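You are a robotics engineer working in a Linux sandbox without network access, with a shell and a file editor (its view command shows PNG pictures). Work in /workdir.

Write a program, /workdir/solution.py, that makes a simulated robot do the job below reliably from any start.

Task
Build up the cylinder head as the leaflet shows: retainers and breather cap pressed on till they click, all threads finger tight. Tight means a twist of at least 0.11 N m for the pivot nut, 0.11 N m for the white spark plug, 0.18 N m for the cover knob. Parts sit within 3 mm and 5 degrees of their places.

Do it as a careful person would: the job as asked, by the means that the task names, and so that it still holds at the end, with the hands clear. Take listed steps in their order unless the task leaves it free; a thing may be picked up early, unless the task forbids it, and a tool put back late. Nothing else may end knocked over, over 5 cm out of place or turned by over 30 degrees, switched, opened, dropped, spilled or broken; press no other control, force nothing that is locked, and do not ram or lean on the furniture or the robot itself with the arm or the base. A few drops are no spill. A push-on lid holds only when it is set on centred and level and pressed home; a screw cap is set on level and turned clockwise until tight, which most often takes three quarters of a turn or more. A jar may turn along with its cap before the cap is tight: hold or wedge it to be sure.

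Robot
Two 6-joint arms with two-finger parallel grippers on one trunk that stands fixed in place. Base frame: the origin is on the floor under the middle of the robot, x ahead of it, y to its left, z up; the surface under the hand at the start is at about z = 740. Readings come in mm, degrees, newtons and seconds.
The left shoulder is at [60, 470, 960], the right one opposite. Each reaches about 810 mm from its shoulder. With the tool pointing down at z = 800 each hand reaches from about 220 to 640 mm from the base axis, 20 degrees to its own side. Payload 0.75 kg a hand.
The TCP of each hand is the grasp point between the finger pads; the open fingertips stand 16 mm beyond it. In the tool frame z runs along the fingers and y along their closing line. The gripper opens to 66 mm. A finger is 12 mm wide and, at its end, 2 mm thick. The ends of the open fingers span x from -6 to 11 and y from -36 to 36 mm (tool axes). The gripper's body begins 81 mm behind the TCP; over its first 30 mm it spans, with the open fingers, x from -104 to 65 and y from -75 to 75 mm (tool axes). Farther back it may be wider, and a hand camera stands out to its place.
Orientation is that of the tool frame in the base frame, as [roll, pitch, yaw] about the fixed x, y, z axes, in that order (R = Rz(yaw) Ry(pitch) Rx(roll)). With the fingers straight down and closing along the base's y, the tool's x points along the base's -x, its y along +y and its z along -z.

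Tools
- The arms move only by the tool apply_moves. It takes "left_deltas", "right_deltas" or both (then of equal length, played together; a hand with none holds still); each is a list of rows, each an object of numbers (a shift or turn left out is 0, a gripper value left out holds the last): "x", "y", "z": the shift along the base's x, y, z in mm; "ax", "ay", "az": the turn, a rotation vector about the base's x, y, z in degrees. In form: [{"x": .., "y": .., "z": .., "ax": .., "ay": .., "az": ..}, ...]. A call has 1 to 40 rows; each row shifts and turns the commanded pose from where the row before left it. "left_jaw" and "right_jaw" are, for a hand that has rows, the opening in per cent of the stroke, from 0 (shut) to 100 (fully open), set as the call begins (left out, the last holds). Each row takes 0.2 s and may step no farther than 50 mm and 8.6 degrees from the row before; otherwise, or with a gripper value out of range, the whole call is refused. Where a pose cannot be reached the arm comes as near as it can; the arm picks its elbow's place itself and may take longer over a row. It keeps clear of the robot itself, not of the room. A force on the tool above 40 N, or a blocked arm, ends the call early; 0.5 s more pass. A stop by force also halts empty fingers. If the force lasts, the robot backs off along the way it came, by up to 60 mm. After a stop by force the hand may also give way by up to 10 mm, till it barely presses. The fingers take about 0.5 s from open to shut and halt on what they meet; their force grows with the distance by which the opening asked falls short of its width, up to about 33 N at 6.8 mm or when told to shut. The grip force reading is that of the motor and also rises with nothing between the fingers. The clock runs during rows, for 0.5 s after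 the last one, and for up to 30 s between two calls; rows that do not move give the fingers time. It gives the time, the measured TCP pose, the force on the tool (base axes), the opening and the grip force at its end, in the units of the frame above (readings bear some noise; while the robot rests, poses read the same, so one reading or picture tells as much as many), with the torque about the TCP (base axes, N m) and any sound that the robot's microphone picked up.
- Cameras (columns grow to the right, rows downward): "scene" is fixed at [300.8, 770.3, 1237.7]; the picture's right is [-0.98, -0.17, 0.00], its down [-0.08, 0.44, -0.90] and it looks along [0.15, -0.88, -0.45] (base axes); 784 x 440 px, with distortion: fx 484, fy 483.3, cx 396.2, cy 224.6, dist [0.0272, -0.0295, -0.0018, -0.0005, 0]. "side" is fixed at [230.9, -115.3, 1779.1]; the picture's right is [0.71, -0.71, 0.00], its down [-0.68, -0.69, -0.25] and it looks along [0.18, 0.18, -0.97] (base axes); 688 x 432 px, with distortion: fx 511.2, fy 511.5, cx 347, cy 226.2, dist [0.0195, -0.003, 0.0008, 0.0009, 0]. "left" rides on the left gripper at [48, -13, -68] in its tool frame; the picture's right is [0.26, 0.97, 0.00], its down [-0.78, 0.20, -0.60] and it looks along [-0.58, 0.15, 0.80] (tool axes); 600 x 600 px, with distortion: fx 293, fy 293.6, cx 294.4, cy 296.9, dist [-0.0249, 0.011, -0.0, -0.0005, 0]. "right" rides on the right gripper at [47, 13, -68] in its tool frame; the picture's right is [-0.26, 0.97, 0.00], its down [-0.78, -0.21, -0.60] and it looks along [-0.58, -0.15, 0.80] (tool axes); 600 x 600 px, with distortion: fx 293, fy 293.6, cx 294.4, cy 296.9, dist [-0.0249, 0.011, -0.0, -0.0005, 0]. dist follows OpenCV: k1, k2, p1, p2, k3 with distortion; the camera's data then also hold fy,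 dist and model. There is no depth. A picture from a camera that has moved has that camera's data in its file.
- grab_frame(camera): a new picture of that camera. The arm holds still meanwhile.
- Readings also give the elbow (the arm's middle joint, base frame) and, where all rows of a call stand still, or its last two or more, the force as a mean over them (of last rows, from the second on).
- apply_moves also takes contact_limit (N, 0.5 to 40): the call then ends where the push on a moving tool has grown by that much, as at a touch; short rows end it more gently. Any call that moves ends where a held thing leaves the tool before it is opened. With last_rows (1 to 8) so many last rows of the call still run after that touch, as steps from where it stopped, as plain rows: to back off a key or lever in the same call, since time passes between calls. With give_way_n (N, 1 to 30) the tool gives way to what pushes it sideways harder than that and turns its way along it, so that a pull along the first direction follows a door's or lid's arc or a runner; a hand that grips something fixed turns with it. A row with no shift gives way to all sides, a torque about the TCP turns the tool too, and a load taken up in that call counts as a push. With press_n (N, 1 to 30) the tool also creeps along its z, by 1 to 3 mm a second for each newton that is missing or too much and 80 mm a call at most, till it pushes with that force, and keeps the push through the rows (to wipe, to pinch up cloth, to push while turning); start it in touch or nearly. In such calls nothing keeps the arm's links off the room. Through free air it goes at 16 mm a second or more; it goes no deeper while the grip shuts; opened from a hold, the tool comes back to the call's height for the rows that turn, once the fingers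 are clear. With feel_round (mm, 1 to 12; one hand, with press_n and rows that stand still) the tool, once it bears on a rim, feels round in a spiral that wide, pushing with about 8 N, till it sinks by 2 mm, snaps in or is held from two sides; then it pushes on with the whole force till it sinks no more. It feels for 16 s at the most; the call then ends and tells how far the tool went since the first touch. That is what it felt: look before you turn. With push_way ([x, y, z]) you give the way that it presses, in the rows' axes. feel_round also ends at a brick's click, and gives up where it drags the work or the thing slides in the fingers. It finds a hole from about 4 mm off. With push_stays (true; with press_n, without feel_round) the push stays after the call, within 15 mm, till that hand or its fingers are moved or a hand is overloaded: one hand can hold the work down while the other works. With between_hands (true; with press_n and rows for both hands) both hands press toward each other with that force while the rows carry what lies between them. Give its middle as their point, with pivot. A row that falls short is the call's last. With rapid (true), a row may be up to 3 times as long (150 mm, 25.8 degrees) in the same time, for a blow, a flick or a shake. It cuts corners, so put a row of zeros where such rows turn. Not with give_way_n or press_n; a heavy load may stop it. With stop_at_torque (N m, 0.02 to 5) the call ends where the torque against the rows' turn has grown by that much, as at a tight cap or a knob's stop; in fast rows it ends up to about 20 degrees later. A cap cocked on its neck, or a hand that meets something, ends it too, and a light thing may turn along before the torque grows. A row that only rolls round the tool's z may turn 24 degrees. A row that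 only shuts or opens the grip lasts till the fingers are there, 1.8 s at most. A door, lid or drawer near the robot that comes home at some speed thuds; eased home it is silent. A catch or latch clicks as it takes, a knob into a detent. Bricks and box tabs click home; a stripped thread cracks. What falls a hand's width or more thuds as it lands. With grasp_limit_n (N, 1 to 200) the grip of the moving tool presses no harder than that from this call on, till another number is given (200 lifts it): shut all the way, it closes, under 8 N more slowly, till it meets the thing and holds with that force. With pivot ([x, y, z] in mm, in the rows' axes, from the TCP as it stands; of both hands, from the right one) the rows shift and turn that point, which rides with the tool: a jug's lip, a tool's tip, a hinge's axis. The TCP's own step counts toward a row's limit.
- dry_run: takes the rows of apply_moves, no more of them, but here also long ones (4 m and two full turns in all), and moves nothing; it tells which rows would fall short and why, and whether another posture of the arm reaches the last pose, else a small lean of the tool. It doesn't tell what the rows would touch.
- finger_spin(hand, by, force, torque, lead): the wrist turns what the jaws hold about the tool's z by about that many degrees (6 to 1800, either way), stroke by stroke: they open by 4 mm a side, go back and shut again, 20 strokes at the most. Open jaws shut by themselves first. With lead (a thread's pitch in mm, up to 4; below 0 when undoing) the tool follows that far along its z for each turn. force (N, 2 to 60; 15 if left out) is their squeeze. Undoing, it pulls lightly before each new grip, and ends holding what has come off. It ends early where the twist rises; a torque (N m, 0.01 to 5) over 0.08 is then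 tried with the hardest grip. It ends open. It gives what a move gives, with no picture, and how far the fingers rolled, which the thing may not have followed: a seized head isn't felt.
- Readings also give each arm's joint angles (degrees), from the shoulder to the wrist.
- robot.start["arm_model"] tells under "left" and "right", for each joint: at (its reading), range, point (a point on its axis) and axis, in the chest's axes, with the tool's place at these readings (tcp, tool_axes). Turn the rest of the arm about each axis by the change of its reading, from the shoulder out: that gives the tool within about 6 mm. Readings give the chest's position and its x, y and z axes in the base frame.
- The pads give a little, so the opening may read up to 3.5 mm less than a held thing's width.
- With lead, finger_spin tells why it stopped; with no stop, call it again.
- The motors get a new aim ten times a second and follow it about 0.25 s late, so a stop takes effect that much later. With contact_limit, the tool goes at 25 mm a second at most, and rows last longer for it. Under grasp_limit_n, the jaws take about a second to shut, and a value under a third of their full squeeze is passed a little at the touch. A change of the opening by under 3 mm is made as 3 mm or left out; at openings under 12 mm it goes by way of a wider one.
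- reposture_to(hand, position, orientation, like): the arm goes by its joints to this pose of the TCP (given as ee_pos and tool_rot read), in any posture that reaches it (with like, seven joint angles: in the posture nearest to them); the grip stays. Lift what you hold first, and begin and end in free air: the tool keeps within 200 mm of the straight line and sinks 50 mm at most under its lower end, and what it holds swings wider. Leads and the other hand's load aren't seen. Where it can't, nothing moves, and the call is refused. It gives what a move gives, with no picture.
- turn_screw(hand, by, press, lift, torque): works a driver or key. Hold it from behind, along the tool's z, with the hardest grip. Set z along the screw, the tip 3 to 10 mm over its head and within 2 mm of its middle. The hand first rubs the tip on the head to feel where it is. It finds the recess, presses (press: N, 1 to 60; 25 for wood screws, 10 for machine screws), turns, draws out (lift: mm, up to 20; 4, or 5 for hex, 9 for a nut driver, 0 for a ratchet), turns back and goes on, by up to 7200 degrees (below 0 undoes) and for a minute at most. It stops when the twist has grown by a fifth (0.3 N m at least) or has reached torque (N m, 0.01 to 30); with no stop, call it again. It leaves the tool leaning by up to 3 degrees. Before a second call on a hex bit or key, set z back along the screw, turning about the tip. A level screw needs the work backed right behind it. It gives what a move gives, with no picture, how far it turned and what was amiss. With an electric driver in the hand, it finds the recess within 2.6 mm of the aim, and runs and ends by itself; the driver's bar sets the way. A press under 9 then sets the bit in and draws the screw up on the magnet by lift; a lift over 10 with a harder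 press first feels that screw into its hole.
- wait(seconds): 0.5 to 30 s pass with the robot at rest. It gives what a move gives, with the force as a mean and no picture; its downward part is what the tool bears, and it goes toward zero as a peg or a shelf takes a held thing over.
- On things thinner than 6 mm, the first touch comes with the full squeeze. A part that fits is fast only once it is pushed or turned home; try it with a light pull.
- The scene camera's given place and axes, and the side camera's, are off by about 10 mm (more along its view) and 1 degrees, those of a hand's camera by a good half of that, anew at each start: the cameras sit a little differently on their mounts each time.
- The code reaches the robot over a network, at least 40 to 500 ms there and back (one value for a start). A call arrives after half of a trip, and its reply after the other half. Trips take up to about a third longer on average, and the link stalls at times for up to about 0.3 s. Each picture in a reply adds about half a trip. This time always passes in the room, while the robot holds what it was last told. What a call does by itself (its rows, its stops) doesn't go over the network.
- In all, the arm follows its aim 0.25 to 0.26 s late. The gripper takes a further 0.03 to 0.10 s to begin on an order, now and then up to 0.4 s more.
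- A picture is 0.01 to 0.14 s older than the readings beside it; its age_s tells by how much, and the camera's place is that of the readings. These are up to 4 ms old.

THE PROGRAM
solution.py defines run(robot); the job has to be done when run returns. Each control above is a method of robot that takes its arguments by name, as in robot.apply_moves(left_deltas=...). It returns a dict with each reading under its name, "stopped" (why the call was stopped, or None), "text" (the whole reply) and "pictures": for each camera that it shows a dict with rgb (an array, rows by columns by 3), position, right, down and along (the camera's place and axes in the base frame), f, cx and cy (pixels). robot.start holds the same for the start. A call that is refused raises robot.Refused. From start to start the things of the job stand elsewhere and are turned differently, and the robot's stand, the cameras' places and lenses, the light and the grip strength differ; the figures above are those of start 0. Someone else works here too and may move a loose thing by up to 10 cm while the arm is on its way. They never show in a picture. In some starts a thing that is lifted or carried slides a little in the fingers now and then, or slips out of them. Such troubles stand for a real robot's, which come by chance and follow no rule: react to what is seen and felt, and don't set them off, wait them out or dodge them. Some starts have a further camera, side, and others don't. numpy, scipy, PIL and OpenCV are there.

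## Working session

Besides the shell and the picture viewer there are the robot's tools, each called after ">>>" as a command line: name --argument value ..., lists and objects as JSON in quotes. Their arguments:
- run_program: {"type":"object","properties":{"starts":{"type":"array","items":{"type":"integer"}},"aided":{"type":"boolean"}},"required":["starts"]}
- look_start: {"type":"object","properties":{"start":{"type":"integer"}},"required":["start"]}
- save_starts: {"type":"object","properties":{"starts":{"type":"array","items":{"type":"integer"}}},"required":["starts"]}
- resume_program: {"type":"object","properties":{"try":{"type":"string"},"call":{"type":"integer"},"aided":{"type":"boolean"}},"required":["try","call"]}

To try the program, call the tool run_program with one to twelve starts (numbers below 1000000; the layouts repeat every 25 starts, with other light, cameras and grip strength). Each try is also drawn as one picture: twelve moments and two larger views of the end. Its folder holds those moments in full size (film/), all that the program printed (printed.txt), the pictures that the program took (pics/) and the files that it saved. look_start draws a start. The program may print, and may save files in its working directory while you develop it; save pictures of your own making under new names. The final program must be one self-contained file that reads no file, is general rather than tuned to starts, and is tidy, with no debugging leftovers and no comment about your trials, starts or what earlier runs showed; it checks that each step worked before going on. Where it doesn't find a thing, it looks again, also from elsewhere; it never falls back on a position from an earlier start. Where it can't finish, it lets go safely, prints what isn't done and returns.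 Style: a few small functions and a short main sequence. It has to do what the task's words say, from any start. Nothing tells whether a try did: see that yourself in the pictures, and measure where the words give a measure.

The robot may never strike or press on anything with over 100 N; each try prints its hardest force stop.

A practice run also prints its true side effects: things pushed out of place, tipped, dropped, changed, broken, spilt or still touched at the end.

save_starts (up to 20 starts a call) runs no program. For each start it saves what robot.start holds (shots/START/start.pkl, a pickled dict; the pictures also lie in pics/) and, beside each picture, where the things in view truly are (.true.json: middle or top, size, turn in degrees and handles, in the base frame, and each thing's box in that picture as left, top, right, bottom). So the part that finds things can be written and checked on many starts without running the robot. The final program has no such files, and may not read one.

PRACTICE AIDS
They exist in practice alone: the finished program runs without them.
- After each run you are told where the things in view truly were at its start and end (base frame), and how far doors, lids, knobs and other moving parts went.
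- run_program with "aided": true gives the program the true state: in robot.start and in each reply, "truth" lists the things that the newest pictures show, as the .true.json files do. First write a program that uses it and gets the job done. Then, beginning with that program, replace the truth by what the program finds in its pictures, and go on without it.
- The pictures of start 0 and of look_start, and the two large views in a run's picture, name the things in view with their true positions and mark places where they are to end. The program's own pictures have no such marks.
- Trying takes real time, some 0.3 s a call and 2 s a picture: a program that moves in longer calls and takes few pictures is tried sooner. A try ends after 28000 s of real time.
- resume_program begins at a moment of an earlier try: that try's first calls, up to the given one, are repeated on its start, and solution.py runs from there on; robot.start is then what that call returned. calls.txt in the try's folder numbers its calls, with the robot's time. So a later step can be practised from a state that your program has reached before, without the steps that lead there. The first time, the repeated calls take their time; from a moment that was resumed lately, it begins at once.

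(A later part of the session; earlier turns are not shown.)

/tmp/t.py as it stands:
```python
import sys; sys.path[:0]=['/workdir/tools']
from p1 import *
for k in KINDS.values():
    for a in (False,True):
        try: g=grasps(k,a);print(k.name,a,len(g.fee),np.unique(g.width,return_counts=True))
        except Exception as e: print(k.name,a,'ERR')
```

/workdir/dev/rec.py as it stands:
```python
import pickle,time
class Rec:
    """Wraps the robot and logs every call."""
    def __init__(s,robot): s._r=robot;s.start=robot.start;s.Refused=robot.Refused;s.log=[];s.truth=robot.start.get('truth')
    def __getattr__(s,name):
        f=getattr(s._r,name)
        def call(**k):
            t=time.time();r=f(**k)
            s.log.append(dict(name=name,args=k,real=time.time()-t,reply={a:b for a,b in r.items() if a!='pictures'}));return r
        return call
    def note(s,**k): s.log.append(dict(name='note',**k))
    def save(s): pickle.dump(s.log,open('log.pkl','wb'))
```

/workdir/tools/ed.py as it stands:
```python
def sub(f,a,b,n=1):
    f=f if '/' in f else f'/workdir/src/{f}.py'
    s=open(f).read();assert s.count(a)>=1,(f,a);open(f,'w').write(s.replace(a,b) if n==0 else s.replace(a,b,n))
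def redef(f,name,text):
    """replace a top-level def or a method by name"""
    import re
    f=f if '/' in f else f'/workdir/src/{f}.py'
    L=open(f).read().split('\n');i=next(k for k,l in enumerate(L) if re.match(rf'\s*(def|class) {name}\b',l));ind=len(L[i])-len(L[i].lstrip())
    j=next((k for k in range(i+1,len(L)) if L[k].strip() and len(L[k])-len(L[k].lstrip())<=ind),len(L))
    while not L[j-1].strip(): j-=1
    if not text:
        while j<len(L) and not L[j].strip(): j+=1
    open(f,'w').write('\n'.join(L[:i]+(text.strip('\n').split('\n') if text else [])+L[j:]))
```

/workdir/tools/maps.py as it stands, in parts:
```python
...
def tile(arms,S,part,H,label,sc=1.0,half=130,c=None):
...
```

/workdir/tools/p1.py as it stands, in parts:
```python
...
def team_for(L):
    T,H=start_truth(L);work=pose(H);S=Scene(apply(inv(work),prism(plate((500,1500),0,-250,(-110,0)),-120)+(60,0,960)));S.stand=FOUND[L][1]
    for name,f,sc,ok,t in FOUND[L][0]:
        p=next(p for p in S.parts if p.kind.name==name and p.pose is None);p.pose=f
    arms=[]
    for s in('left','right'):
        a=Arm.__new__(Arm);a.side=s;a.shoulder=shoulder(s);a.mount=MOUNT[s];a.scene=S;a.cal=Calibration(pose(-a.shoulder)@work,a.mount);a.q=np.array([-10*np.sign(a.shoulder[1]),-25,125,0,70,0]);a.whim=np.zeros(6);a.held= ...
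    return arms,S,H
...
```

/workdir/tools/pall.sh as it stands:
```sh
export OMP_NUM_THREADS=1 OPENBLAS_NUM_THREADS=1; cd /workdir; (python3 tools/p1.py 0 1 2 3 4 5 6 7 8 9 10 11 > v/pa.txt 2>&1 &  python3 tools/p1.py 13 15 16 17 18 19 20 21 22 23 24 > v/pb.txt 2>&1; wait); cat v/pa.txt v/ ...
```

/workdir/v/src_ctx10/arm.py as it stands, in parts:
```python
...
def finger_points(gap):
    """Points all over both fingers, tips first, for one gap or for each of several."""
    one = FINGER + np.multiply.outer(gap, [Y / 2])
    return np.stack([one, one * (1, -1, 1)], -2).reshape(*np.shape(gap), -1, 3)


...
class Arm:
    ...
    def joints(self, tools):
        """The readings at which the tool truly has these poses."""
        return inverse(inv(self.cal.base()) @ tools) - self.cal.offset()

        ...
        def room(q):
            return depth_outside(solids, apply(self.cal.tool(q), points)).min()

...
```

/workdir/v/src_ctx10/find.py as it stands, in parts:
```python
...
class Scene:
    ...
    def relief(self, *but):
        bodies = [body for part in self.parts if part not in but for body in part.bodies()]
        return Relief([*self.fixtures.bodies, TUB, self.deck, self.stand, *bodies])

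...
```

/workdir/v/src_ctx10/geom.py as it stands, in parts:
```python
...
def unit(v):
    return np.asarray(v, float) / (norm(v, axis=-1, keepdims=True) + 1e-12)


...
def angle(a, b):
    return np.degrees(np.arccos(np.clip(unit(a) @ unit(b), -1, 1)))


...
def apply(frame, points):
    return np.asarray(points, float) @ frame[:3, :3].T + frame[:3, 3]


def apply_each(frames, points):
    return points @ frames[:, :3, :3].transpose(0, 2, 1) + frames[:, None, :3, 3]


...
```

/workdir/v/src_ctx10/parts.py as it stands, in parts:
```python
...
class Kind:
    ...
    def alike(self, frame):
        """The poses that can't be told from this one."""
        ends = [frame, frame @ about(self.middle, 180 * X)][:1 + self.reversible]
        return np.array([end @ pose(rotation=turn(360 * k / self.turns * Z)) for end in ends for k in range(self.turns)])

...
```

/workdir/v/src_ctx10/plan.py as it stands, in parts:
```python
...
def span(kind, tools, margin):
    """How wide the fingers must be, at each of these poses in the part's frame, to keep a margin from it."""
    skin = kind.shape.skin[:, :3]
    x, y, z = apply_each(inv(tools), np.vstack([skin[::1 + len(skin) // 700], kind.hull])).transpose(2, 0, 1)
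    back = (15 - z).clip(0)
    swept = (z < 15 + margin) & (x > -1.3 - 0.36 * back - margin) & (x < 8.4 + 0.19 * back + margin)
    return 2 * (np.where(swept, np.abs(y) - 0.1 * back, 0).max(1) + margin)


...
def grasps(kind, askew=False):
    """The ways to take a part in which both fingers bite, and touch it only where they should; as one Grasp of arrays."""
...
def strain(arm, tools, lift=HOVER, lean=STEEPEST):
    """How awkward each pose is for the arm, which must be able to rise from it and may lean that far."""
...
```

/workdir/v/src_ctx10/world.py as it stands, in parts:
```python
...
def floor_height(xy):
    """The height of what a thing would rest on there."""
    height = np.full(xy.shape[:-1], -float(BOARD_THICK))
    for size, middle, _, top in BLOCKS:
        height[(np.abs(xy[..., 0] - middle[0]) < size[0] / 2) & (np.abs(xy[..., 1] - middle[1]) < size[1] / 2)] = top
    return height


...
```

```bash
cd /workdir && python3 - <<'E'
import sys; sys.path[:0]=['tools']
from ed import *
sub('plan','(x < 8.4 + 0.19 * back + margin)\n','(x < 8.4 + 0.19 * back + margin) & (np.abs(y) < 45)\n')
E
python3 /tmp/t.py | grep gasket; time sh tools/pall.sh 2>&1 | cut -c1-420
```

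```text
gasket False 1040 (array([9]), array([1040]))
gasket True 35406 (array([9]), array([35406]))
0 [505.   0.] spr:l9/18 spr:r10/18 ret:l10/18 p25 ret: !!spring retainer rod:l16/36 rod:l19/45 arm:l35/0(-98,216,0)>l17/36 arm:l42/0(-140,113,0)>r23/36~10 nut:l11/27 sl60/24 nut:l14/36 sr60/24 plu:r48/108(-19,-251,95)>r19/-45 sr120/24 gas:r34/18d12 cov:r28/-45~10 kno:r17/-54 sr60/36 cap:r50/90(-50,-319,90)>r37/-45 p41 22s
1 [ 455. -150.] spr:r7/9 spr:r7/9 ret:l22/45 p9 ret:r8/9 p9 rod:r11/27 rod:r15/36 arm:r12/27 arm: !!rocker arm nut:l19/45 sr240/0 nut:l26/0(-110,145,0)>r6/0 sr240/0 plu:r27/-72 sr240/0 gas:r13/-9d7 cov:r7/9 kno:r13/27 sr240/0 cap:r26/72 p9 8s
2 [ 455. -200.] spr:r7/9 spr:r7/0 ret:r8/-9 p9 ret:r6/0 p9 rod:r9/18 rod:r11/27 arm:r22/18 arm:r11/0 nut:r14/36 sr240/0 nut:l24/0(-110,205,0)>r6/0 sr240/0 plu:r19/-54 sr240/0 gas:r12/-9d7 cov:r5/9 kno:r24/-81 sr240/0 cap: !!breather cap 9s
3 [405. 100.] spr:l7/0 spr:l8/0 ret:l8/0 p9 ret:l8/9 p9 rod:l6/0 rod:l6/0 arm:l8/0 arm:l10/27 nut:l6/0 sl240/0 nut:l6/0 sl240/0 plu:r55/-45~32 sl240/0 gas:l14/-9d7 cov:r24/9(-140,-65,0)>l6/9 kno:r37/108(-0,-353,82)>r17/45 sl240/0 cap: !!breather cap 13s
4 [ 505. -150.] spr:r7/9 spr:r10/27 ret:r7/9 p9 ret: !!spring retainer rod:r14/36 rod:r24/54 arm:l40/19~14(-142,105,0)>r8/9 arm:r34/-9(-150,83,0)>r8/0 nut:l25/54 sr120/6 nut:r23/45 sr240/0 plu:r84/-63~60 sr240/0 gas:r13/-9d7 cov:r8/-9 kno:r40/117(-20,-343,82)>r18/-54 sr120/6 cap:r57/-63(-20,-287,90)>r28/-36 p17 16s
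5 [ 455. -150.] spr:r7/0 spr:r7/9 ret:r6/0 p9 ret:r8/18 p9 rod:r11/27 rod:r15/36 arm:l45/9~10(-92,175,0)>r8/9 arm:r15/0 nut:l19/45 sr240/0 nut:r24/45 sr240/0 plu:r26/81 sr240/0 gas:r13/-9d7 cov:r5/9 kno:r45/-108(49,-262,82)>r18/-54 sr240/0 cap:r53/54~32 p9 11s
6 [ 455. -150.] spr:r7/9 spr:r7/0 ret:r7/0 p9 ret: !!spring retainer rod:r11/27 rod:r15/36 arm:r8/0 arm:r22/18~10 nut:l19/45 sr240/0 nut:l24/0(-110,155,0)>r6/0 sr240/0 plu:r18/-54 sr240/0 gas:r13/-9d7 cov:r8/-9 kno:r28/90 sr240/0 cap:r27/-63 p9 9s
7 [ 455. -100.] spr:l15/27 spr:r7/0 ret:r11/9 p9 ret:r15/36 p9 rod:r14/36 rod:r25/54 arm:l33/9~10(-152,105,0)>r8/9 arm:l27/0(-152,95,0)>r8/0 nut:l15/36 sr240/0 nut:l18/45 sr240/0 plu:r33/90 sr240/0 gas:r13/-9d7 cov:r7/9 kno:r18/-54 sr240/0 cap:r29/-72 p17 13s
8 [455. -50.] spr:r9/18 spr:l13/27 ret:r7/9 p17 ret: !!spring retainer rod:l16/36 rod:l19/45 arm:l18/36 arm:l46/54~10(-152,104,0)>r8/9 nut:l12/27 sr120/18 nut:l14/36 sr120/6 plu:r19/-54 sr240/0 gas:r13/-9d7 cov:r11/18 kno:r27/90 sr120/18 cap:r43/90~10 p25 9s
9 [455. -50.] spr:l15/18 spr:r7/9 ret:r8/9 p17 ret:l14/27 p9 rod:l16/36 rod:l19/45 arm:l17/36 arm:l29/9(-150,103,0)>r8/9 nut:l12/27 sr120/18 nut:l14/36 sr120/6 plu:r28/-54 sr240/0 gas:r13/-9d7 cov:r11/18 kno:r18/-54 sr120/18 cap:r30/-81 p25 8s
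10 [455. -50.] spr:r11/27 spr:l17/27 ret:r8/9 p17 ret:l14/27 p9 rod:l16/36 rod:l19/45 arm:r13/18 arm:l27/0(-152,105,0)>r9/9 nut:l12/27 sr120/18 nut:l14/36 sr120/6 plu:r21/-63 sr240/0 gas:r13/-9d7 cov:r13/-18 kno: !!cover knob cap:r36/45 p25 10s
11 [ 405. -200.] spr:r7/0 spr:r8/0 ret:r7/0 p9 ret:r8/0 p9 rod:r7/9 rod:r9/18 arm:r16/0~10 arm:r8/0 nut:r8/18 sr240/0 nut:r24/-45 sr240/0 plu:r26/-72 sr240/0 gas:r13/-9d7 cov:r8/-9 kno:r22/-72 sr240/0 cap:r22/-45 p9 7s
13 [455.  50.] spr:l7/9 spr:l8/9 ret:l7/0 p9 ret:l11/9 p17 rod:l9/18 rod:l11/18 arm:l8/9 arm:l11/18 nut:l8/9 sl120/6 nut:l9/18 sl120/18 plu:r40/108(-131,-289,95)>r22/-54 sl240/0 gas:l26/36~10d9 cov:r29/-9(-140,-55,0)>l10/18 kno:l58/-117~10(10,237,82)>l17/45 sl120/18 cap:r36/54 p25 16s
15 [455. -50.] spr:r8/9 spr:r7/9 ret:l11/18 p17 ret:l14/27 p9 rod:l16/36 rod:l19/45 arm:l26/27 arm:l264/153~20(-32,300,136)>l46/-126(-152,50,46)>r46/-117(-4,-252,46)>r45/-117(-4,-252,46)> nut:l11/27 sr120/18 nut:l14/36 sr120/6 plu:r19/-54 sr240/0 gas:r13/-9d7 cov:r10/18 kno: !!cover knob cap: !!breather cap 16s
16 [455. -50.] spr:r8/9 spr:r7/9 ret:l11/18 p17 ret: !!spring retainer rod:l16/36 rod:l19/45 arm:l18/36 arm:l53/38~22(-150,47,0)>r12/-9 nut:l11/27 sr120/18 nut:l14/36 sr120/6 plu:r30/-63 sr240/0 gas:r13/-9d7 cov:r11/18 kno:r29/-81 sr120/18 cap:r55/72~20 p25 11s
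17 [405. 100.] spr:l7/0 spr:l37/90(75,344,90)>l19/45 ret:l6/0 p9 ret:l8/0 p9 rod:l6/0 rod:l6/0 arm:l8/0 arm:l11/9 nut:l6/0 sl240/0 nut:l6/0 sl240/0 plu:r68/90~32 sl240/0 gas:l14/-9d7 cov:r24/9(-140,-65,0)>l6/9 kno:r21/-63 sl240/0 cap:r50/-63~10 p9 15s
18 [455.   0.] spr:l8/9 spr:l10/18 ret:l9/9 p17 ret: !!spring retainer rod:l11/27 rod:l15/36 arm:l11/18 arm:l60/27(-142,100,46)>l50/-9(-135,103,46)>r52/18(-15,-257,46)>r49/0(-17,-259,46)> nut:l8/18 sl120/24 nut:l11/27 sr120/24 plu:r28/81 sr180/6 gas:r15/-9d7 cov:r15/36 kno: !!cover knob cap:r70/126(-16,-265,90)>r28/-36 p33 17s
19 [ 455. -250.] spr:r7/0 spr:r7/0 ret:r7/9 p9 ret:r6/0 p9 rod:r7/9 rod:r9/18 arm:r11/0 arm: !!rocker arm nut:r11/27 sr240/0 nut:r8/18 sr240/0 plu:r34/99 sr240/0 gas:r12/-9d7 cov:r8/-9 kno:r28/81 sr240/0 cap:r121/-99~20(24,-295,90)>r22/-54 p9 11s
20 [ 455. -200.] spr:r7/9 spr:r6/9 ret:r6/0 p9 ret:r7/0 p9 rod:r9/18 rod:r11/27 arm:r18/-9~10 arm:r9/0 nut:l26/18(-110,195,0)>r6/0 sr240/0 nut:r10/27 sr240/0 plu: !!spark plug gas:r12/-9d7 cov:r5/9 kno:r15/-54 sr240/0 cap:r29/-81 p9 10s
21 [ 405. -100.] spr:r8/9 spr:l26/0(-90,135,0)>r7/0 ret:l14/27 p9 ret: !!spring retainer rod:r11/27 rod:r18/45 arm:r13/0 arm:r17/18 nut:l12/27 sr240/0 nut:l14/36 sr240/0 plu:r17/-45 sr240/0 gas:r13/-9d7 cov:r6/9 kno:r22/36 sr240/0 cap:r38/-72 p9 11s
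22 [ 455. -150.] spr:r7/9 spr:r7/9 ret:r11/27 p9 ret:l51/54 p9 rod:r11/27 rod:r15/36 arm:r12/18 arm: !!rocker arm nut:l19/45 sr240/0 nut:r15/36 sr240/0 plu:r55/72~10 sr240/0 gas:r13/-9d7 cov:r8/0 kno:r21/45 sr240/0 cap:r29/-81 p9 11s
23 [455.  50.] spr:l7/9 spr:l8/9 ret:l7/0 p9 ret:l8/9 p17 rod:l9/18 rod:l11/18 arm:l9/9 arm:l49/-117(13,279,46)>l47/-117(13,279,46)>l47/-117(13,279,46)>l47/-117(13,279,46)> nut:l8/9 sl120/6 nut:l9/18 sl120/18 plu:r39/108(10,-364,95)>r20/54 sl240/0 gas:l26/36~10d9 cov:r22/-54 kno:r21/63 sl120/18 cap:l34/-45 p25 19s
24 [ 455. -150.] spr:r7/0 spr: !!valve spring ret:r7/9 p9 ret:r9/18 p9 rod:r11/27 rod:r15/36 arm:l32/27(-150,83,0)>r8/0 arm:l26/9(-140,103,0)>r7/0 nut:l20/45 sr240/0 nut:l25/18(-110,145,0)>r6/0 sr240/0 plu:r25/81 sr240/0 gas:r13/-9d7 cov:r8/-9 kno:r27/-72 sr240/0 cap:r27/72 p9 11s
real	2m32.635s
user	4m35.877s
sys	0m12.971s
```

```bash
cd /workdir && export OMP_NUM_THREADS=1; (python3 tools/pull.py 0 1 2 3 4 6 8 > v/qa.txt 2>&1 & python3 tools/pull.py 15 16 18 19 21 22 24 > v/qb.txt 2>&1; wait); cat v/qa.txt v/qb.txt; cat tools/maps.py
```

```text
0 [505.   0.] 7s 
     3 retainer 999/999   35/ 35   33/ 33  999/999
1 [ 455. -150.] 6s 
     7 arm      999/999  999/ 19  999/ 19   17/ 17
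2 [ 455. -200.] 6s 
     14 cap      999/999    7/  7   11/ 11    8/  8
3 [405. 100.] 8s 
     10 plug      46/ 46   10/ 10   10/ 10   10/ 10 
     14 cap      999/999    7/  7    8/  8    9/  9
4 [ 505. -150.] 9s 
     3 retainer 999/999  999/999  999/999  999/999 
     10 plug      59/ 59   45/ 45   46/ 46   46/ 46
6 [ 455. -150.] 7s 
     3 retainer 999/999   10/ 10  999/999   10/ 10
8 [455. -50.] 9s 
     3 retainer 999/999   19/ 19   17/ 17  999/999 
     7 arm       42/ 14   36/  9  999/ 10   37/  9
15 [455. -50.] 8s 
     13 knob     999/999   59/ 62   19/ 23  999/999 
     14 cap      999/999  999/999  999/999  999/999
16 [455. -50.] 7s 
     3 retainer 999/999   11/ 11   11/ 11  999/999 
     7 arm       36/ 22   18/ 14   22/ 14   16/ 14
18 [455.   0.] 8s 
     3 retainer 999/999    8/  8    7/  7    9/  9 
     13 knob     999/999   17/ 17   50/ 46   15/ 15
19 [ 455. -250.] 7s 
     7 arm      999/ 66   32/ 21   22/ 21  999/ 22 
     14 cap        9/ 86    6/  9    9/ 14    6/  9
21 [ 405. -100.] 11s 
     3 retainer 999/999  999/999   10/ 10   42/ 42
22 [ 455. -150.] 8s 
     7 arm      999/999   53/ 22  999/ 10   39/ 39 
     10 plug      39/ 39    7/  7   12/ 12   12/ 12
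24 [ 455. -150.] 7s 
     1 spring   999/999   32/ 32  999/999   49/ 49
"""maps.py L:n ... top view of layouts with the part marked"""
import sys; sys.path[:0]=['/workdir/tools']
from p1 import *
COL={BLUE:(200,80,0),YELLOW:(0,200,230),CORK:(60,130,190),RED:(0,0,200),BLACK:(0,0,0),WHITE:(255,255,255),STEEL:(130,130,130)}
def tile(arms,S,part,H,label,sc=1.0,half=130,c=None):
    c=part.middle()[:2] if c is None else c;n=int(2*half*sc);im=np.full((n,n,3),215,np.uint8)
    px=lambda p:np.int32(np.c_[n/2-(p[:,1]-c[1])*sc,n/2-(p[:,0]-c[0])*sc])
    def poly(p,col): cv2.fillConvexPoly(im,cv2.convexHull(px(p)),col,cv2.LINE_AA)
    for k,b in enumerate(S.fixtures.bodies): poly(b,(150,190,140) if k==0 else (int(200-b[:,2].max()),)*3)
    poly(TUB,(200,150,150));poly(S.stand,(235,235,255))
    for q in S.parts:
        if q.pose is not None:
            for b,t in zip(q.bodies(),q.kind.tints): poly(b,COL[t])
    for a in arms:
        s=a.cal.base()[:3,3];d=unit((s-np.r_[c,0])[:2]);cv2.line(im,tuple(px((c+d*half*.7)[None])[0]),tuple(px((c+d*half*.95)[None])[0]),(255,0,255),2);cv2.putText(im,f'{norm(s[:2]-c):.0f}',tuple(px((c+d*half*.7)[None])[0]),0,.45,(255,0,255))
    cv2.circle(im,(n//2,n//2),int((part.kind.size/2+6)*sc),(0,0,255));cv2.putText(im,f'{label} {part.middle().round()}',(3,14),0,.45,(0,0,255));cv2.rectangle(im,(0,0),(n-1,n-1),(0,0,0))
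    return im
if __name__=='__main__':
    ims=[]
    for a in sys.argv[1:]:
        L,n=map(int,a.split(':'));arms,S,H=team_for(L)
        for p in S.parts[:n]: p.pose=p.goal
        ims.append(tile(arms,S,S.parts[n],H,a+' '+S.parts[n].kind.name.split()[-1],1.25))
    cols=6;ims+=[ims[0]*0]*(-len(ims)%cols);cv2.imwrite('/workdir/v/a.png',np.vstack([np.hstack(ims[k:k+cols]) for k in range(0,len(ims),cols)]))
```

```bash
cd /workdir && python3 tools/maps.py 0:3 1:7 2:14 3:14 4:3 6:3 8:3 15:13 15:14 16:3 18:3 18:13 19:7 21:3 22:7 24:1 4:10 19:14
```

```text
(no output)
```

View /workdir/v/a.png

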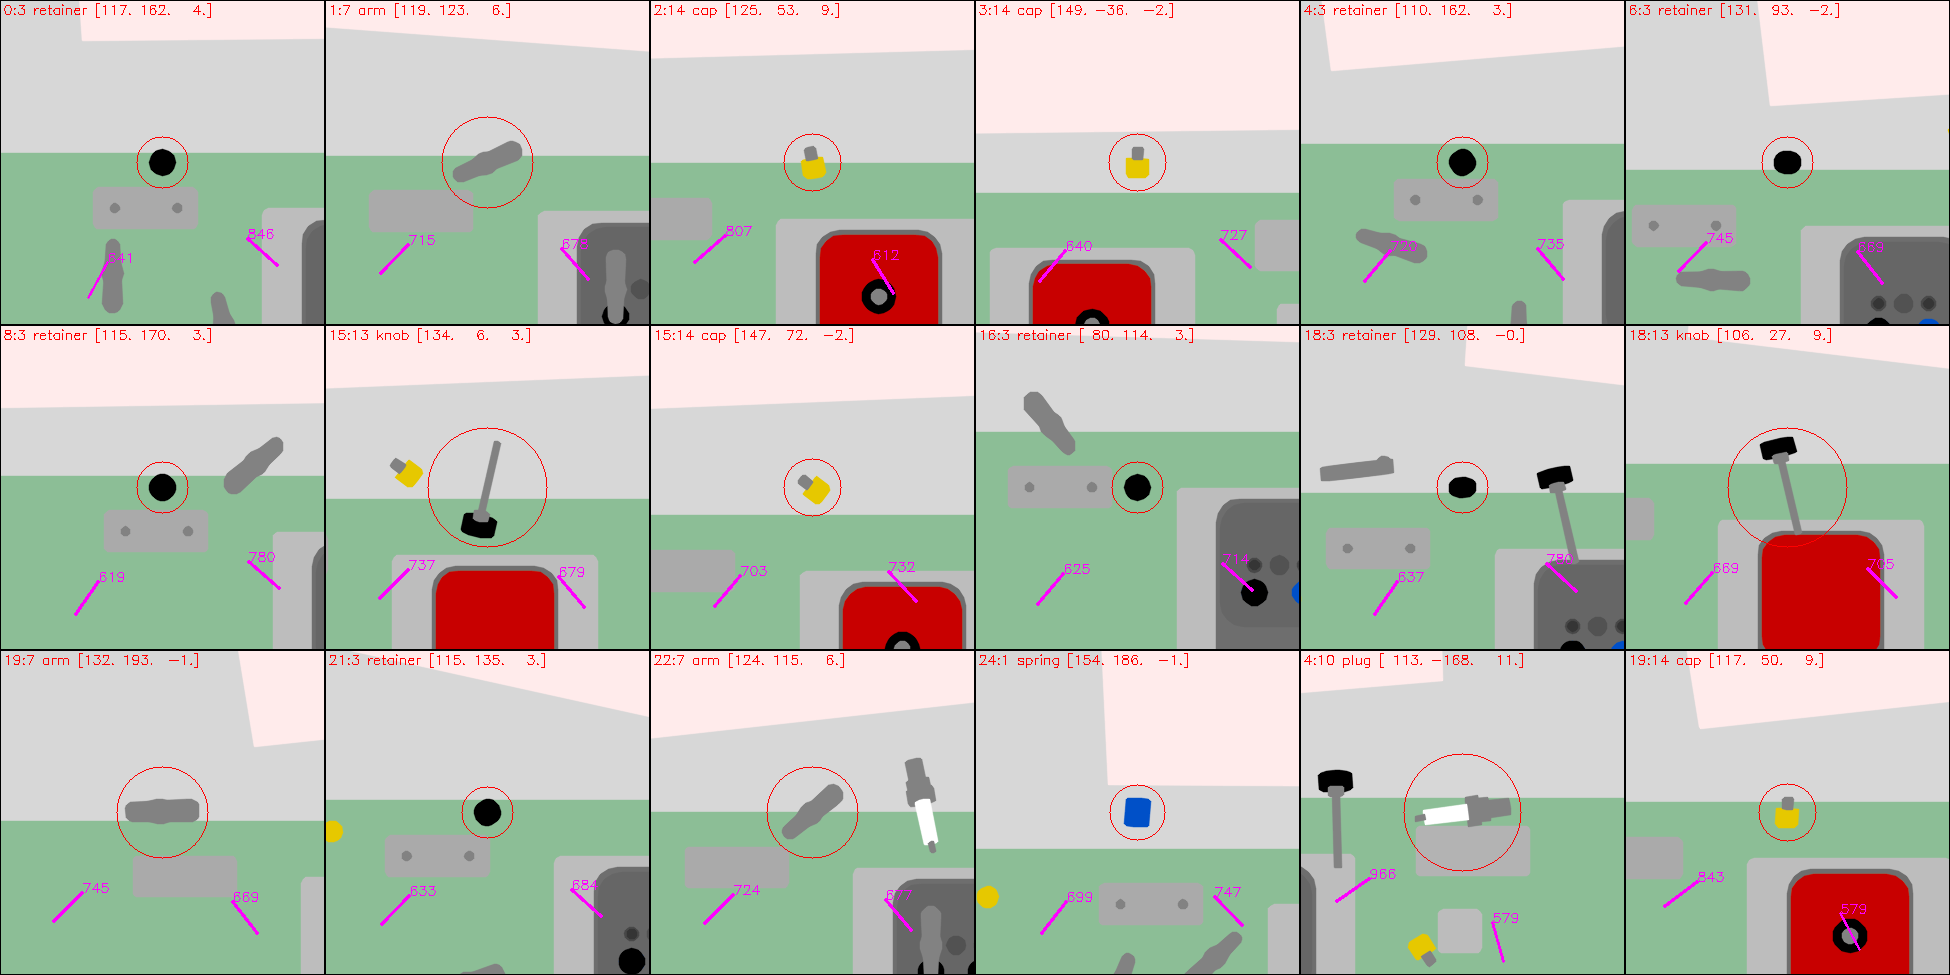

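```bash
cd /workdir && cat > /tmp/t.py <<'E'
import sys; sys.path[:0]=['/workdir/tools']
from p1 import *
for a in sys.argv[1:]:
  L,n=map(int,a.split(':'));arms,S,H=team_for(L);part=S.parts[n];g=grasps(part.kind,True);rel=S.relief()
  for arm in arms:
    tools=(part.kind.alike(part.pose)[:,None]@g.tool).reshape(-1,4,4);gaps=np.tile(g.gap,len(tools)//len(g.gap));c=strain(arm,tools);k=np.flatnonzero(np.isfinite(c))
    if not len(k): print(a,arm.side,'none');continue
    k=k[np.random.default_rng(0).permutation(len(k))[:6000]];T=tools[k];pts=apply_each(T,finger_points(gaps[k]));body=rel.room(apply_each(T,BODY));touch=rel.room(pts);ways=unit(Z-T[:,2,1:2]*T[:,:3,1])[:,None]
    fing=np.min([rel.room(pts+h*ways) for h in (6,15,40)],0);fl=(pts[...,2]>floor_height(pts)).all(1)
    print(a,arm.side,len(k),'tilt',angle(T[:,:3,2],-Z).min().round(),'body',(body>=3).sum(),body.max(),'touch',(touch>=-1.5).sum(),'fing',(fing>=0).sum(),'floor',fl.sum(),'all but body',((touch>=-1.5)&(fing>=0)&fl).sum())
    j=np.flatnonzero((touch>=-1.5)&(fing>=0)&fl)
    if len(j):
        j=j[body[j].argmax()];P=apply(T[j],BODY);r=np.array([rel.room(p[None]) for p in P]);print('   best body',body[j],'tilt',angle(T[j][:3,2],-Z).round(),'q',arm.joints(T[j]).round(),'worst',BODY[r.argmin()].round(),P[r.argmin()].round())
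E
python3 /tmp/t.py 2:14 3:14 15:14 15:13 1:7 18:13 6:3 22:7 24:1
```

```text
2:14 left none
2:14 right 6000 tilt 10.0 body 2 3.0 touch 473 fing 523 floor 2454 all but body 270
   best body 0.0 tilt 36.0 q [ 21.  61.  53.  41.  61. -50.] worst [ 65.  26. -92.] [ 70. -37.  77.]
3:14 left 3888 tilt 17.0 body 6 4.5 touch 779 fing 1145 floor 395 all but body 322
   best body -1.3960718405649715 tilt 26.0 q [-34.  60.  53. -23.  50. -53.] worst [ 62.  26. -89.] [71. -2. 89.]
3:14 right none
15:14 left none
15:14 right none
15:13 left none
15:13 right 1626 tilt 24.0 body 0 1.5 touch 13 fing 29 floor 287 all but body 3
   best body -23.46007674699645 tilt 32.0 q [35. 60. 53. 25. 42. 32.] worst [ 54. -26. -81.] [ 33. -44.  75.]
1:7 left 102 tilt 40.0 body 12 7.000361743756372 touch 0 fing 0 floor 0 all but body 0
1:7 right 876 tilt 29.0 body 0 -22.38890936992219 touch 86 fing 188 floor 70 all but body 66
   best body -37.29831443091194 tilt 31.0 q [ 37.  61.  52.  11.  38. -24.] worst [ 54.  18. -81.] [56. 42. 61.]
18:13 left 1128 tilt 30.0 body 2 3.0 touch 81 fing 161 floor 228 all but body 34
   best body -4.941550982152876 tilt 42.0 q [-36.  57.  65. -39.  23. -37.] worst [ 54. -22. -81.] [47. 42. 93.]
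18:13 right none
6:3 left none
6:3 right 762 tilt 29.0 body 0 -32.08105485047086 touch 90 fing 235 floor 30 all but body 30
   best body -48.29762669650347 tilt 32.0 q [ 40.  60.  54. -13.  34.  32.] worst [ 54. -26. -81.] [55. 35. 50.]
22:7 left 4 tilt 46.0 body 0 -1.5 touch 0 fing 0 floor 0 all but body 0
22:7 right 700 tilt 34.0 body 0 -22.305192329810097 touch 74 fing 125 floor 47 all but body 34
   best body -31.223996061118953 tilt 36.0 q [ 40.  59.  57. -12.  29.  54.] worst [  19.  -76. -102.] [64. -2. 67.]
24:1 left 82 tilt 41.0 body 4 3.0 touch 6 fing 13 floor 3 all but body 3
   best body -1.5 tilt 46.0 q [-41.  61.  60.  33.  17. -63.] worst [ -5. -76. -81.] [ 80. 147.  90.]
24:1 right none
```

```bash
cd /workdir && grep -h "inspect\|^[0-9]* == \| tight " runs/022_*/log.txt runs/023_*/log.txt | awk '{ if ($2=="==") n=$3; else print n, $0 }' | cut -c1-200 | sed 's/  */ /g'
```

```text
plug#10 53 inspect 0.81 False [-54.8 0.3 80. ] tilt 1.8 yaw -63 |true [-54. 0. 124.] err [-1.5 1.3 -5. ] yaw -63 tilt 0
plug#10 86 inspect 0.81 False [-54.7 -0.5 83.1] tilt 1.2 yaw -3 |true [-54. 0. 124.] err [ 0.2 -0.4 -1.9] yaw -60 tilt 0
plug#10 109 inspect 0.79 True [-54.8 0.5 90.3] tilt 1.2 yaw 2 |true [-54. 0. 124.] err [-1.6 0.6 5.3] yaw -60 tilt 0
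plug#10 148 tight [-54.2 0. 87.8] tilt 0.0 yaw 0 |true [-54. 1. 120.] err [-0.2 -1. 6.8] yaw 61 tilt 0
gasket#11 216 inspect 0.81 True [18.5 -0.2 99.3] tilt 0.6 yaw 179 |true [ 18. 0. 100.] err [ 0.6 -0.2 1.3] yaw 0 tilt 0
cover#12 249 inspect 0.90 True [ 17.5 -0.4 102.2] tilt 0.5 yaw 0 |true [ 18. -1. 135.] err [-0.6 0.9 -0.3] yaw 0 tilt 0
knob#13 284 inspect 0.85 True [ 18.6 0. 115.9] tilt 1.3 yaw -15 |true [ 18. -1. 154.] err [-0.2 1.2 -0.2] yaw -149 tilt 0
knob#13 359 tight [ 18. 0. 110.3] tilt 0.0 yaw -15 |true [ 18. 0. 148.] err [0. 0. 0.3] yaw 96 tilt 0
cap#14 399 inspect 0.98 False [ 48. -1.9 156.6] tilt 0.2 yaw 121 |true [ 46. 0. 170.] err [ 2. -1.9 -1.4] yaw 154 tilt 0
cap#14 436 inspect 0.80 True [ 45.4 2.1 161.9] tilt 0.7 yaw -15 |true [ 46. 1. 171.] err [-0.7 1.1 2.9] yaw 154 tilt 0
plug#10 49 inspect 0.78 False [-54.5 0.4 83.9] tilt 1.6 yaw 105 |true [-54. 0. 124.] err [ 0.4 -0.2 -1.1] yaw 45 tilt 0
plug#10 70 inspect 0.76 False [-52. -5.7 77.8] tilt 7.4 yaw 103 |true [-54. 0. 124.] err [ 0. -1. -7.6] yaw 45 tilt 0
plug#10 123 inspect 0.67 True [-55.5 -0.8 92.2] tilt 1.6 yaw 47 |true [-54. 0. 124.] err [-0.6 -0.2 7.2] yaw 44 tilt 0
plug#10 155 tight [-54.2 0. 87.8] tilt 0.0 yaw 45 |true [-54. 0. 121.] err [-0.2 0. 5.8] yaw 172 tilt 0
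plug#10 69 inspect 0.87 False [-49.3 -2.5 86.2] tilt 3.5 yaw -49 |true [-54. 0. 124.] err [ 2.6 -1.4 1.1] yaw -14 tilt 0
plug#10 99 inspect 0.86 True [-55.1 0.2 90.3] tilt 1.2 yaw -14 |true [-54. 0. 124.] err [-1.5 0.9 5.3] yaw -15 tilt 0
plug#10 132 tight [-54.2 0. 87.8] tilt 0.0 yaw -15 |true [-54. -1. 120.] err [-0.2 1. 6.8] yaw 109 tilt 0
retainer#2 1205 inspect 0.89 True [ -4.3 20. 119.6] tilt 0.3 yaw -0 |true [ -4. 20. 123.] err [-0.3 -0. -0.1] yaw 6 tilt 0
rod#4 1258 inspect 0.87 True [42.1 20.1 37.4] tilt 0.1 yaw 120 |true [41. 20. 85.] err [ 1.1 0. -0.6] yaw 78 tilt 0
arm#6 1289 inspect 0.79 True [ 17.5 20. 129. ] tilt 0.7 yaw 0 |true [ 20. 20. 135.] err [-0.5 -0.1 0.7] yaw 0 tilt 0
nut#8 1321 inspect 0.85 True [ 18.3 20.2 145.2] tilt 1.4 yaw -62 |true [ 18. 20. 153.] err [ 0.2 0.3 -1.5] yaw 88 tilt 0
nut#8 1367 tight [ 18.1 19.8 138.7] tilt 0.2 yaw -83 0.94 True |true [ 18. 20. 145.] err [ 0. -0.2 -0. ] yaw 67 tilt 0
plug#10 59 inspect 0.64 True [-53.9 0.3 83.8] tilt 1.2 yaw -91 |true [-54. 0. 124.] err [-0.2 -0.5 -1.2] yaw -107 tilt 0
plug#10 98 tight [-54.9 0.3 81.9] tilt 0.8 yaw -74 0.57 True |true [-54. 0. 120.] err [-0.5 0. 0.9] yaw -123 tilt 0
gasket#11 122 inspect 0.83 True [18.6 -0.2 99.3] tilt 0.4 yaw 179 |true [ 18. 0. 100.] err [ 0.7 -0.2 1.3] yaw 0 tilt 0
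cover#12 143 inspect 0.92 True [ 18. 0.3 102.3] tilt 0.4 yaw 0 |true [ 18. 0. 135.] err [ 0.1 0.5 -0.2] yaw 0 tilt 0
retainer#2 882 inspect 0.86 True [ -4.3 20. 119.1] tilt 0.7 yaw 15 |true [ -4. 20. 123.] err [-0.3 0. -0.6] yaw 110 tilt 0
rod#4 929 inspect 0.93 True [42.1 20.1 38.1] tilt 0.3 yaw -75 |true [42. 20. 85.] err [0.3 0.1 0.1] yaw -52 tilt 0
arm#6 958 inspect 0.66 False [ 15.9 27.7 137.6] tilt 9.1 yaw -10 |true [ 20. 20. 135.] err [-2.9 6.7 9.4] yaw -32 tilt 0
arm#6 1050 inspect 0.64 True [ 17.5 19.7 128.7] tilt 0.4 yaw 1 |true [ 20. 19. 135.] err [-0.5 0.8 0.3] yaw 0 tilt 0
nut#8 1078 inspect 0.56 False [ 10.6 22.6 154.9] tilt 3.1 yaw -62 |true [ 4. 104. 7.] err [ 6.7 -81.7 154.2] yaw -167 tilt 180
nut#8 1203 inspect 0.92 True [ 18.3 20.5 148.4] tilt 0.2 yaw 135 |true [ 18. 20. 153.] err [0.3 0.5 1.7] yaw -134 tilt 0
nut#8 1278 tight [ 18. 19.7 139.1] tilt 0.6 yaw 156 0.95 True |true [ 18. 20. 145.] err [-0.1 -0.3 0.4] yaw -174 tilt 0
retainer#3 911 inspect 0.92 True [ -4.4 -20.4 120.9] tilt 0.5 yaw 15 |true [ -4. -20. 123.] err [-0.4 -0.4 1.3] yaw 69 tilt 0
rod#5 945 inspect 0.81 True [ 42.1 -20.2 37.8] tilt 0.4 yaw -0 |true [ 42. -20. 85.] err [-0. 0.1 -0.2] yaw -27 tilt 1
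arm#7 968 inspect 0.73 True [ 17.9 -20.1 129.2] tilt 1.6 yaw 0 |true [ 20. -20. 135.] err [-0. -0.2 0.8] yaw 0 tilt 0
nut#9 991 inspect 0.94 True [ 17.8 -20.1 146.6] tilt 1.0 yaw -2 |true [ 18. -20. 153.] err [-0.3 -0.1 -0.1] yaw 148 tilt 0
nut#9 1033 tight [ 17.8 -20. 137.5] tilt 0.2 yaw 14 0.78 True |true [ 18. -20. 145.] err [-0.2 -0. -1.2] yaw 128 tilt 0
retainer#3 768 inspect 0.94 True [ -4.2 -20.1 120. ] tilt 0.8 yaw -15 |true [ -4. -20. 123.] err [-0.1 -0.1 0.3] yaw -67 tilt 0
rod#5 806 inspect 0.82 True [ 41.9 -19.6 37.9] tilt 1.1 yaw -15 |true [ 42. -20. 85.] err [ 0. -0.4 -0.1] yaw -20 tilt 1
nut#9 1270 inspect 0.91 True [ 17.6 -20.1 147. ] tilt 0.6 yaw -16 |true [ 18. -20. 153.] err [-0.4 -0. 0.3] yaw -165 tilt 0
nut#9 1347 tight [ 17.7 -20.1 139.1] tilt 0.2 yaw -31 0.91 True |true [ 18. -20. 145.] err [-0.3 -0.1 0.4] yaw -180 tilt 0
retainer#2 910 inspect 0.89 True [ -4.3 20.1 119.8] tilt 0.2 yaw 1 |true [ -4. 20. 123.] err [-0.3 0.1 0.2] yaw 171 tilt 0
rod#4 953 inspect 0.88 True [42.1 20.3 35.3] tilt 0.6 yaw 15 |true [42. 21. 85.] err [ 0.2 -1.2 -2.7] yaw -11 tilt 1
arm#6 976 inspect 0.80 True [ 17.7 20.2 129. ] tilt 1.6 yaw 0 |true [ 20. 21. 135.] err [-0.3 -0.6 0.6] yaw 0 tilt 0
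nut#8 995 inspect 0.97 True [ 18. 21.1 147.3] tilt 1.1 yaw -103 |true [ 18. 20. 153.] err [0.1 1. 0.6] yaw -13 tilt 0
nut#8 1040 tight [ 18.1 19.8 139.2] tilt 0.2 yaw -132 0.92 True |true [ 17. 20. 145.] err [ 1.2 -0.2 0.5] yaw -38 tilt 0
```

```bash
cd /workdir && ls runs/004_start11/pics | head -60 | tr '\n' ' '; cat tools/over.py; cat dev/phys.py | head -60
```

```text
000_left.json 000_left.png 000_right.json 000_right.png 000_scene.json 000_scene.png 000_side.json 000_side.png 005_right.json 005_right.png 007_right.json 007_right.png 009_right.json 009_right.png 011_right.json 011_right.png 014_right.json 014_right.png 016_right.json 016_right.png 018_right.json 018_right.png 021_right.json 021_right.png 023_right.json 023_right.png 025_right.json 025_right.png 029_right.json 029_right.png 031_right.json 031_right.png 034_right.json 034_right.png 036_right.json 036_right.png 038_right.json 038_right.png 041_right.json 041_right.png 044_right.json 044_right.png 046_right.json 046_right.png 048_right.json 048_right.png 051_right.json 051_right.png 054_right.json 054_right.png 056_right.json 056_right.png 060_right.json 060_right.png 062_right.json 062_right.png 064_right.json 064_right.png 067_right.json 067_right.png """over.py run crop scale cols calls...: pictures with the model drawn (crop round the pads; suffix n = no overlay) -> v/a.png"""
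import sys; sys.path[:0]=['/workdir/tools','/workdir/dev']
from replay import load,glob,json,pickle
from harness import *
FIX=fixtures()
def draw(p,shape,frame,im,sc,col=(0,0,255)):
    _,uv,_,_=p.outline(shape,frame)
    for u,v in uv: cv2.circle(im,(int((u+.5)*sc),int((v+.5)*sc)),0,col,-1)
def entries(run):
    run=run if '/' in run else '/workdir/runs/'+run
    L=pickle.load(open(f'{run}/log.pkl','rb'));fs=[f for f in sorted(glob.glob(run+'/pics/*.png'),key=lambda f:int(f.split('/')[-1].split('_')[0])) if '/000_' not in f]
    first=L[0].get('first',0) if L[0]['name']=='note' else 0
    out={};n=first;k=0;G=sum(e['name']=='grab_frame' for e in L);fs=fs[len(fs)-G:]
    for e in L:
        if e['name']!='note': n+=1
        if e['name']=='grab_frame': cur=out[n]=dict(f=fs[k],truth=e['reply'].get('truth'));k+=1
        elif e['name']=='note' and e.get('call') in out: out[e['call']].update(e)
    return out
def picture(e):
    p=load(e['f']);p.pose=e['pose'];hand=[faces(f) for f in fingers(e['gap'],2.2,.5)];p.blind=moved(hand,inv(e['seat']));p.fingers=moved(hand,e['tool']);return p
if __name__=='__main__':
    run,crop,sc,cols=sys.argv[1:5];crop,sc,cols=int(crop),float(sc),int(cols);EE={};ims=[]
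    for a in sys.argv[5:]:
        if ':' in a: run,a=a.split(':')
        E=EE[run]=EE.get(run) or entries(run);e=E[int(a.rstrip('n'))];p=picture(e)
        im=cv2.resize((255*(p.rgb[:,:,::-1]/255.)**.65).astype(np.uint8),None,fx=sc,fy=sc,interpolation=cv2.INTER_CUBIC)
        if a[-1]!='n':
            draw(p,FIX,inv(e['pose']),im,sc,(0,255,0))
            for name,f in e['parts']: draw(p,KINDS[name].shape,inv(e['pose'])@f,im,sc,(255,255,0))
            if e['held']: draw(p,KINDS[e['held']].shape,inv(e['seat'])@e['hold'],im,sc)
        c=p.pixels(apply(inv(e['seat']),(apply(e['hold'],KINDS[e['held']].middle)+PAD)/2 if e['held'] else PAD+20*Z));u,v=np.clip(c-crop/2,0,600-crop)
        im=im[int(v*sc):int(v*sc)+int(crop*sc),int(u*sc):int(u*sc)+int(crop*sc)][::-1,::-1].copy();cv2.putText(im,a,(4,14),0,.5,(0,255,255));ims.append(im)
    ims+=[ims[0]*0]*(-len(ims)%cols);cv2.imwrite('/workdir/v/a.png',np.vstack([np.hstack(ims[k:k+cols]) for k in range(0,len(ims),cols)]))
import sys,pickle,time; sys.path[:0]=['/workdir/src','/workdir/dev']
from plan import *
from rec import Rec
np.set_printoptions(suppress=True,linewidth=200,precision=1)
LOG=None
def say(*a):
    global LOG
    if LOG is None: LOG=open('log.txt','w')
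    print(len([e for e in W.robot.log if e['name']!='note'])+W.first,*a,file=LOG,flush=True)
NAMES={'valve spring':SPRING,'spring retainer':RETAINER,'push rod':ROD,'rocker arm':ROCKER,'pivot nut':NUT,'white spark plug':PLUG,'cork gasket':GASKET,'rocker cover':COVER,'cover knob':KNOB,'breather cap':CAP}
class W: first=0
def truth():
    for e in W.robot.log[::-1]:
        if e['name']=='grab_frame': return things(e['reply']['truth'])
    return things(W.robot.start['truth'])
def things(t): return t['things'] if isinstance(t,dict) else t
def true_pose(t):
    k=NAMES[t['name']];R=turn((t['yaw']+90)*Z);return pose(np.array(t['centre'])-W.H-R@k.middle,R)
def told(kind,at):
    c=[t for t in truth() if NAMES.get(t['name']) is kind]
    if not c: return None
    t=min(c,key=lambda t:norm(t['centre']-W.H-at));return f"{t['name']} {true_pose(t)[:3,3]} yaw {(t['yaw']+270)%360-180} tilt {t['tilt']}"
def show(p): return f"{p[:3,3]} z{np.degrees(p[:2,2])} yaw {bearing(p[:,0]):.0f}"
def setup(robot):
    W.robot=robot=Rec(robot);T=truth();W.H=np.r_[[t for t in T if 'head' in t['name']][0]['centre'][:2],750]
    W.scene=scene=Scene();work=find_board([Picture(p) for p in robot.start['pictures'].values()])
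    W.arms={s:Arm(robot,s,work,scene) for s in('left','right')};W.work=work
    for t in T:
        if t['name'] in NAMES:
            free=[p for p in scene.parts if p.kind is NAMES[t['name']] and p.pose is None]
            if free: free[0].pose=true_pose(t);free[0].tilt=t['tilt']
    for a in W.arms.values():
        a.anchor();p=a.look(True);say('look',a.side,p.finger_share,p.share)
def save(tag):
    n=len([e for e in W.robot.log if e['name']!='note'])+W.first
    for a in W.arms.values(): a.robot=None;a.reply=None
    pickle.dump((n,W.H,W.work,[(p.pose,p.done) for p in W.scene.parts],{s:{k:v for k,v in a.__dict__.items() if k not in('scene','held')}|{'held':a.held and W.scene.parts.index(a.held)} for s,a in W.arms.items()}),open(f'state_{tag}.pkl','wb'))
    for a in W.arms.values(): a.robot=W.robot
    W.robot.save();say('saved',tag)
def restore(robot,path):
    W.robot=Rec(robot);W.first,W.H,W.work,parts,arms=pickle.load(open(path,'rb'));W.scene=Scene();W.arms={};W.robot.note(first=W.first)
    for p,(a,b) in zip(W.scene.parts,parts): p.pose,p.done=a,b
    for s,d in arms.items():
        a=W.arms[s]=Arm.__new__(Arm);a.__dict__.update(d);a.bias=d.get('bias',np.zeros(6));a.robot,a.scene=W.robot,W.scene;a.held=None if d['held'] is None else W.scene.parts[d['held']]
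    r=W.robot.wait(seconds=.5)
    for a in W.arms.values(): a.read(r)
def look(arm,fingers=False,**k):
    p=arm.look(fingers);W.robot.note(pose=p.pose,seat=arm.cal.seat(),tool=arm.tool,gap=arm.gap,share=p.share,hold=arm.hold if arm.held else None,held=arm.held and arm.held.kind.name,side=arm.side,**k);return p
def refit(part,pictures,spread=(2,2,.5,1,1,5)):
    mid=apply(part.pose,part.kind.middle)
    def at(x): x=x*spread;return pose(x[:3])@about(mid,x[3:])@part.pose
    x,_,share=fit([(p,part.kind.shape) for p in pictures],lambda x:[inv(p.pose)@at(x) for p in pictures],np.zeros(6),(7,4,2,2))
    return at(x),share
def inhand(arm,picture,spread=(1.5,.4,1,1.5,3,3)):
    def at(x): x=x*spread;return pose(x[:3])@about(PAD,x[3:])@arm.hold
    x,_,share=fit([(picture,arm.held.kind.shape)],lambda x:[inv(arm.cal.seat())@at(x)],np.zeros(6),(9,5,3,2))
    return at(x),share,x*spread
def choose(part,arms,leans=(0,12,24,34,-12,-24),goal=None):
    k=part.kind;out=[];goal=part.goal if goal is None else goal
    s1=nearby(W.scene.obstacles(part),part.pose[:3,3]);s2=nearby(W.scene.obstacles(part),goal[:3,3])
```

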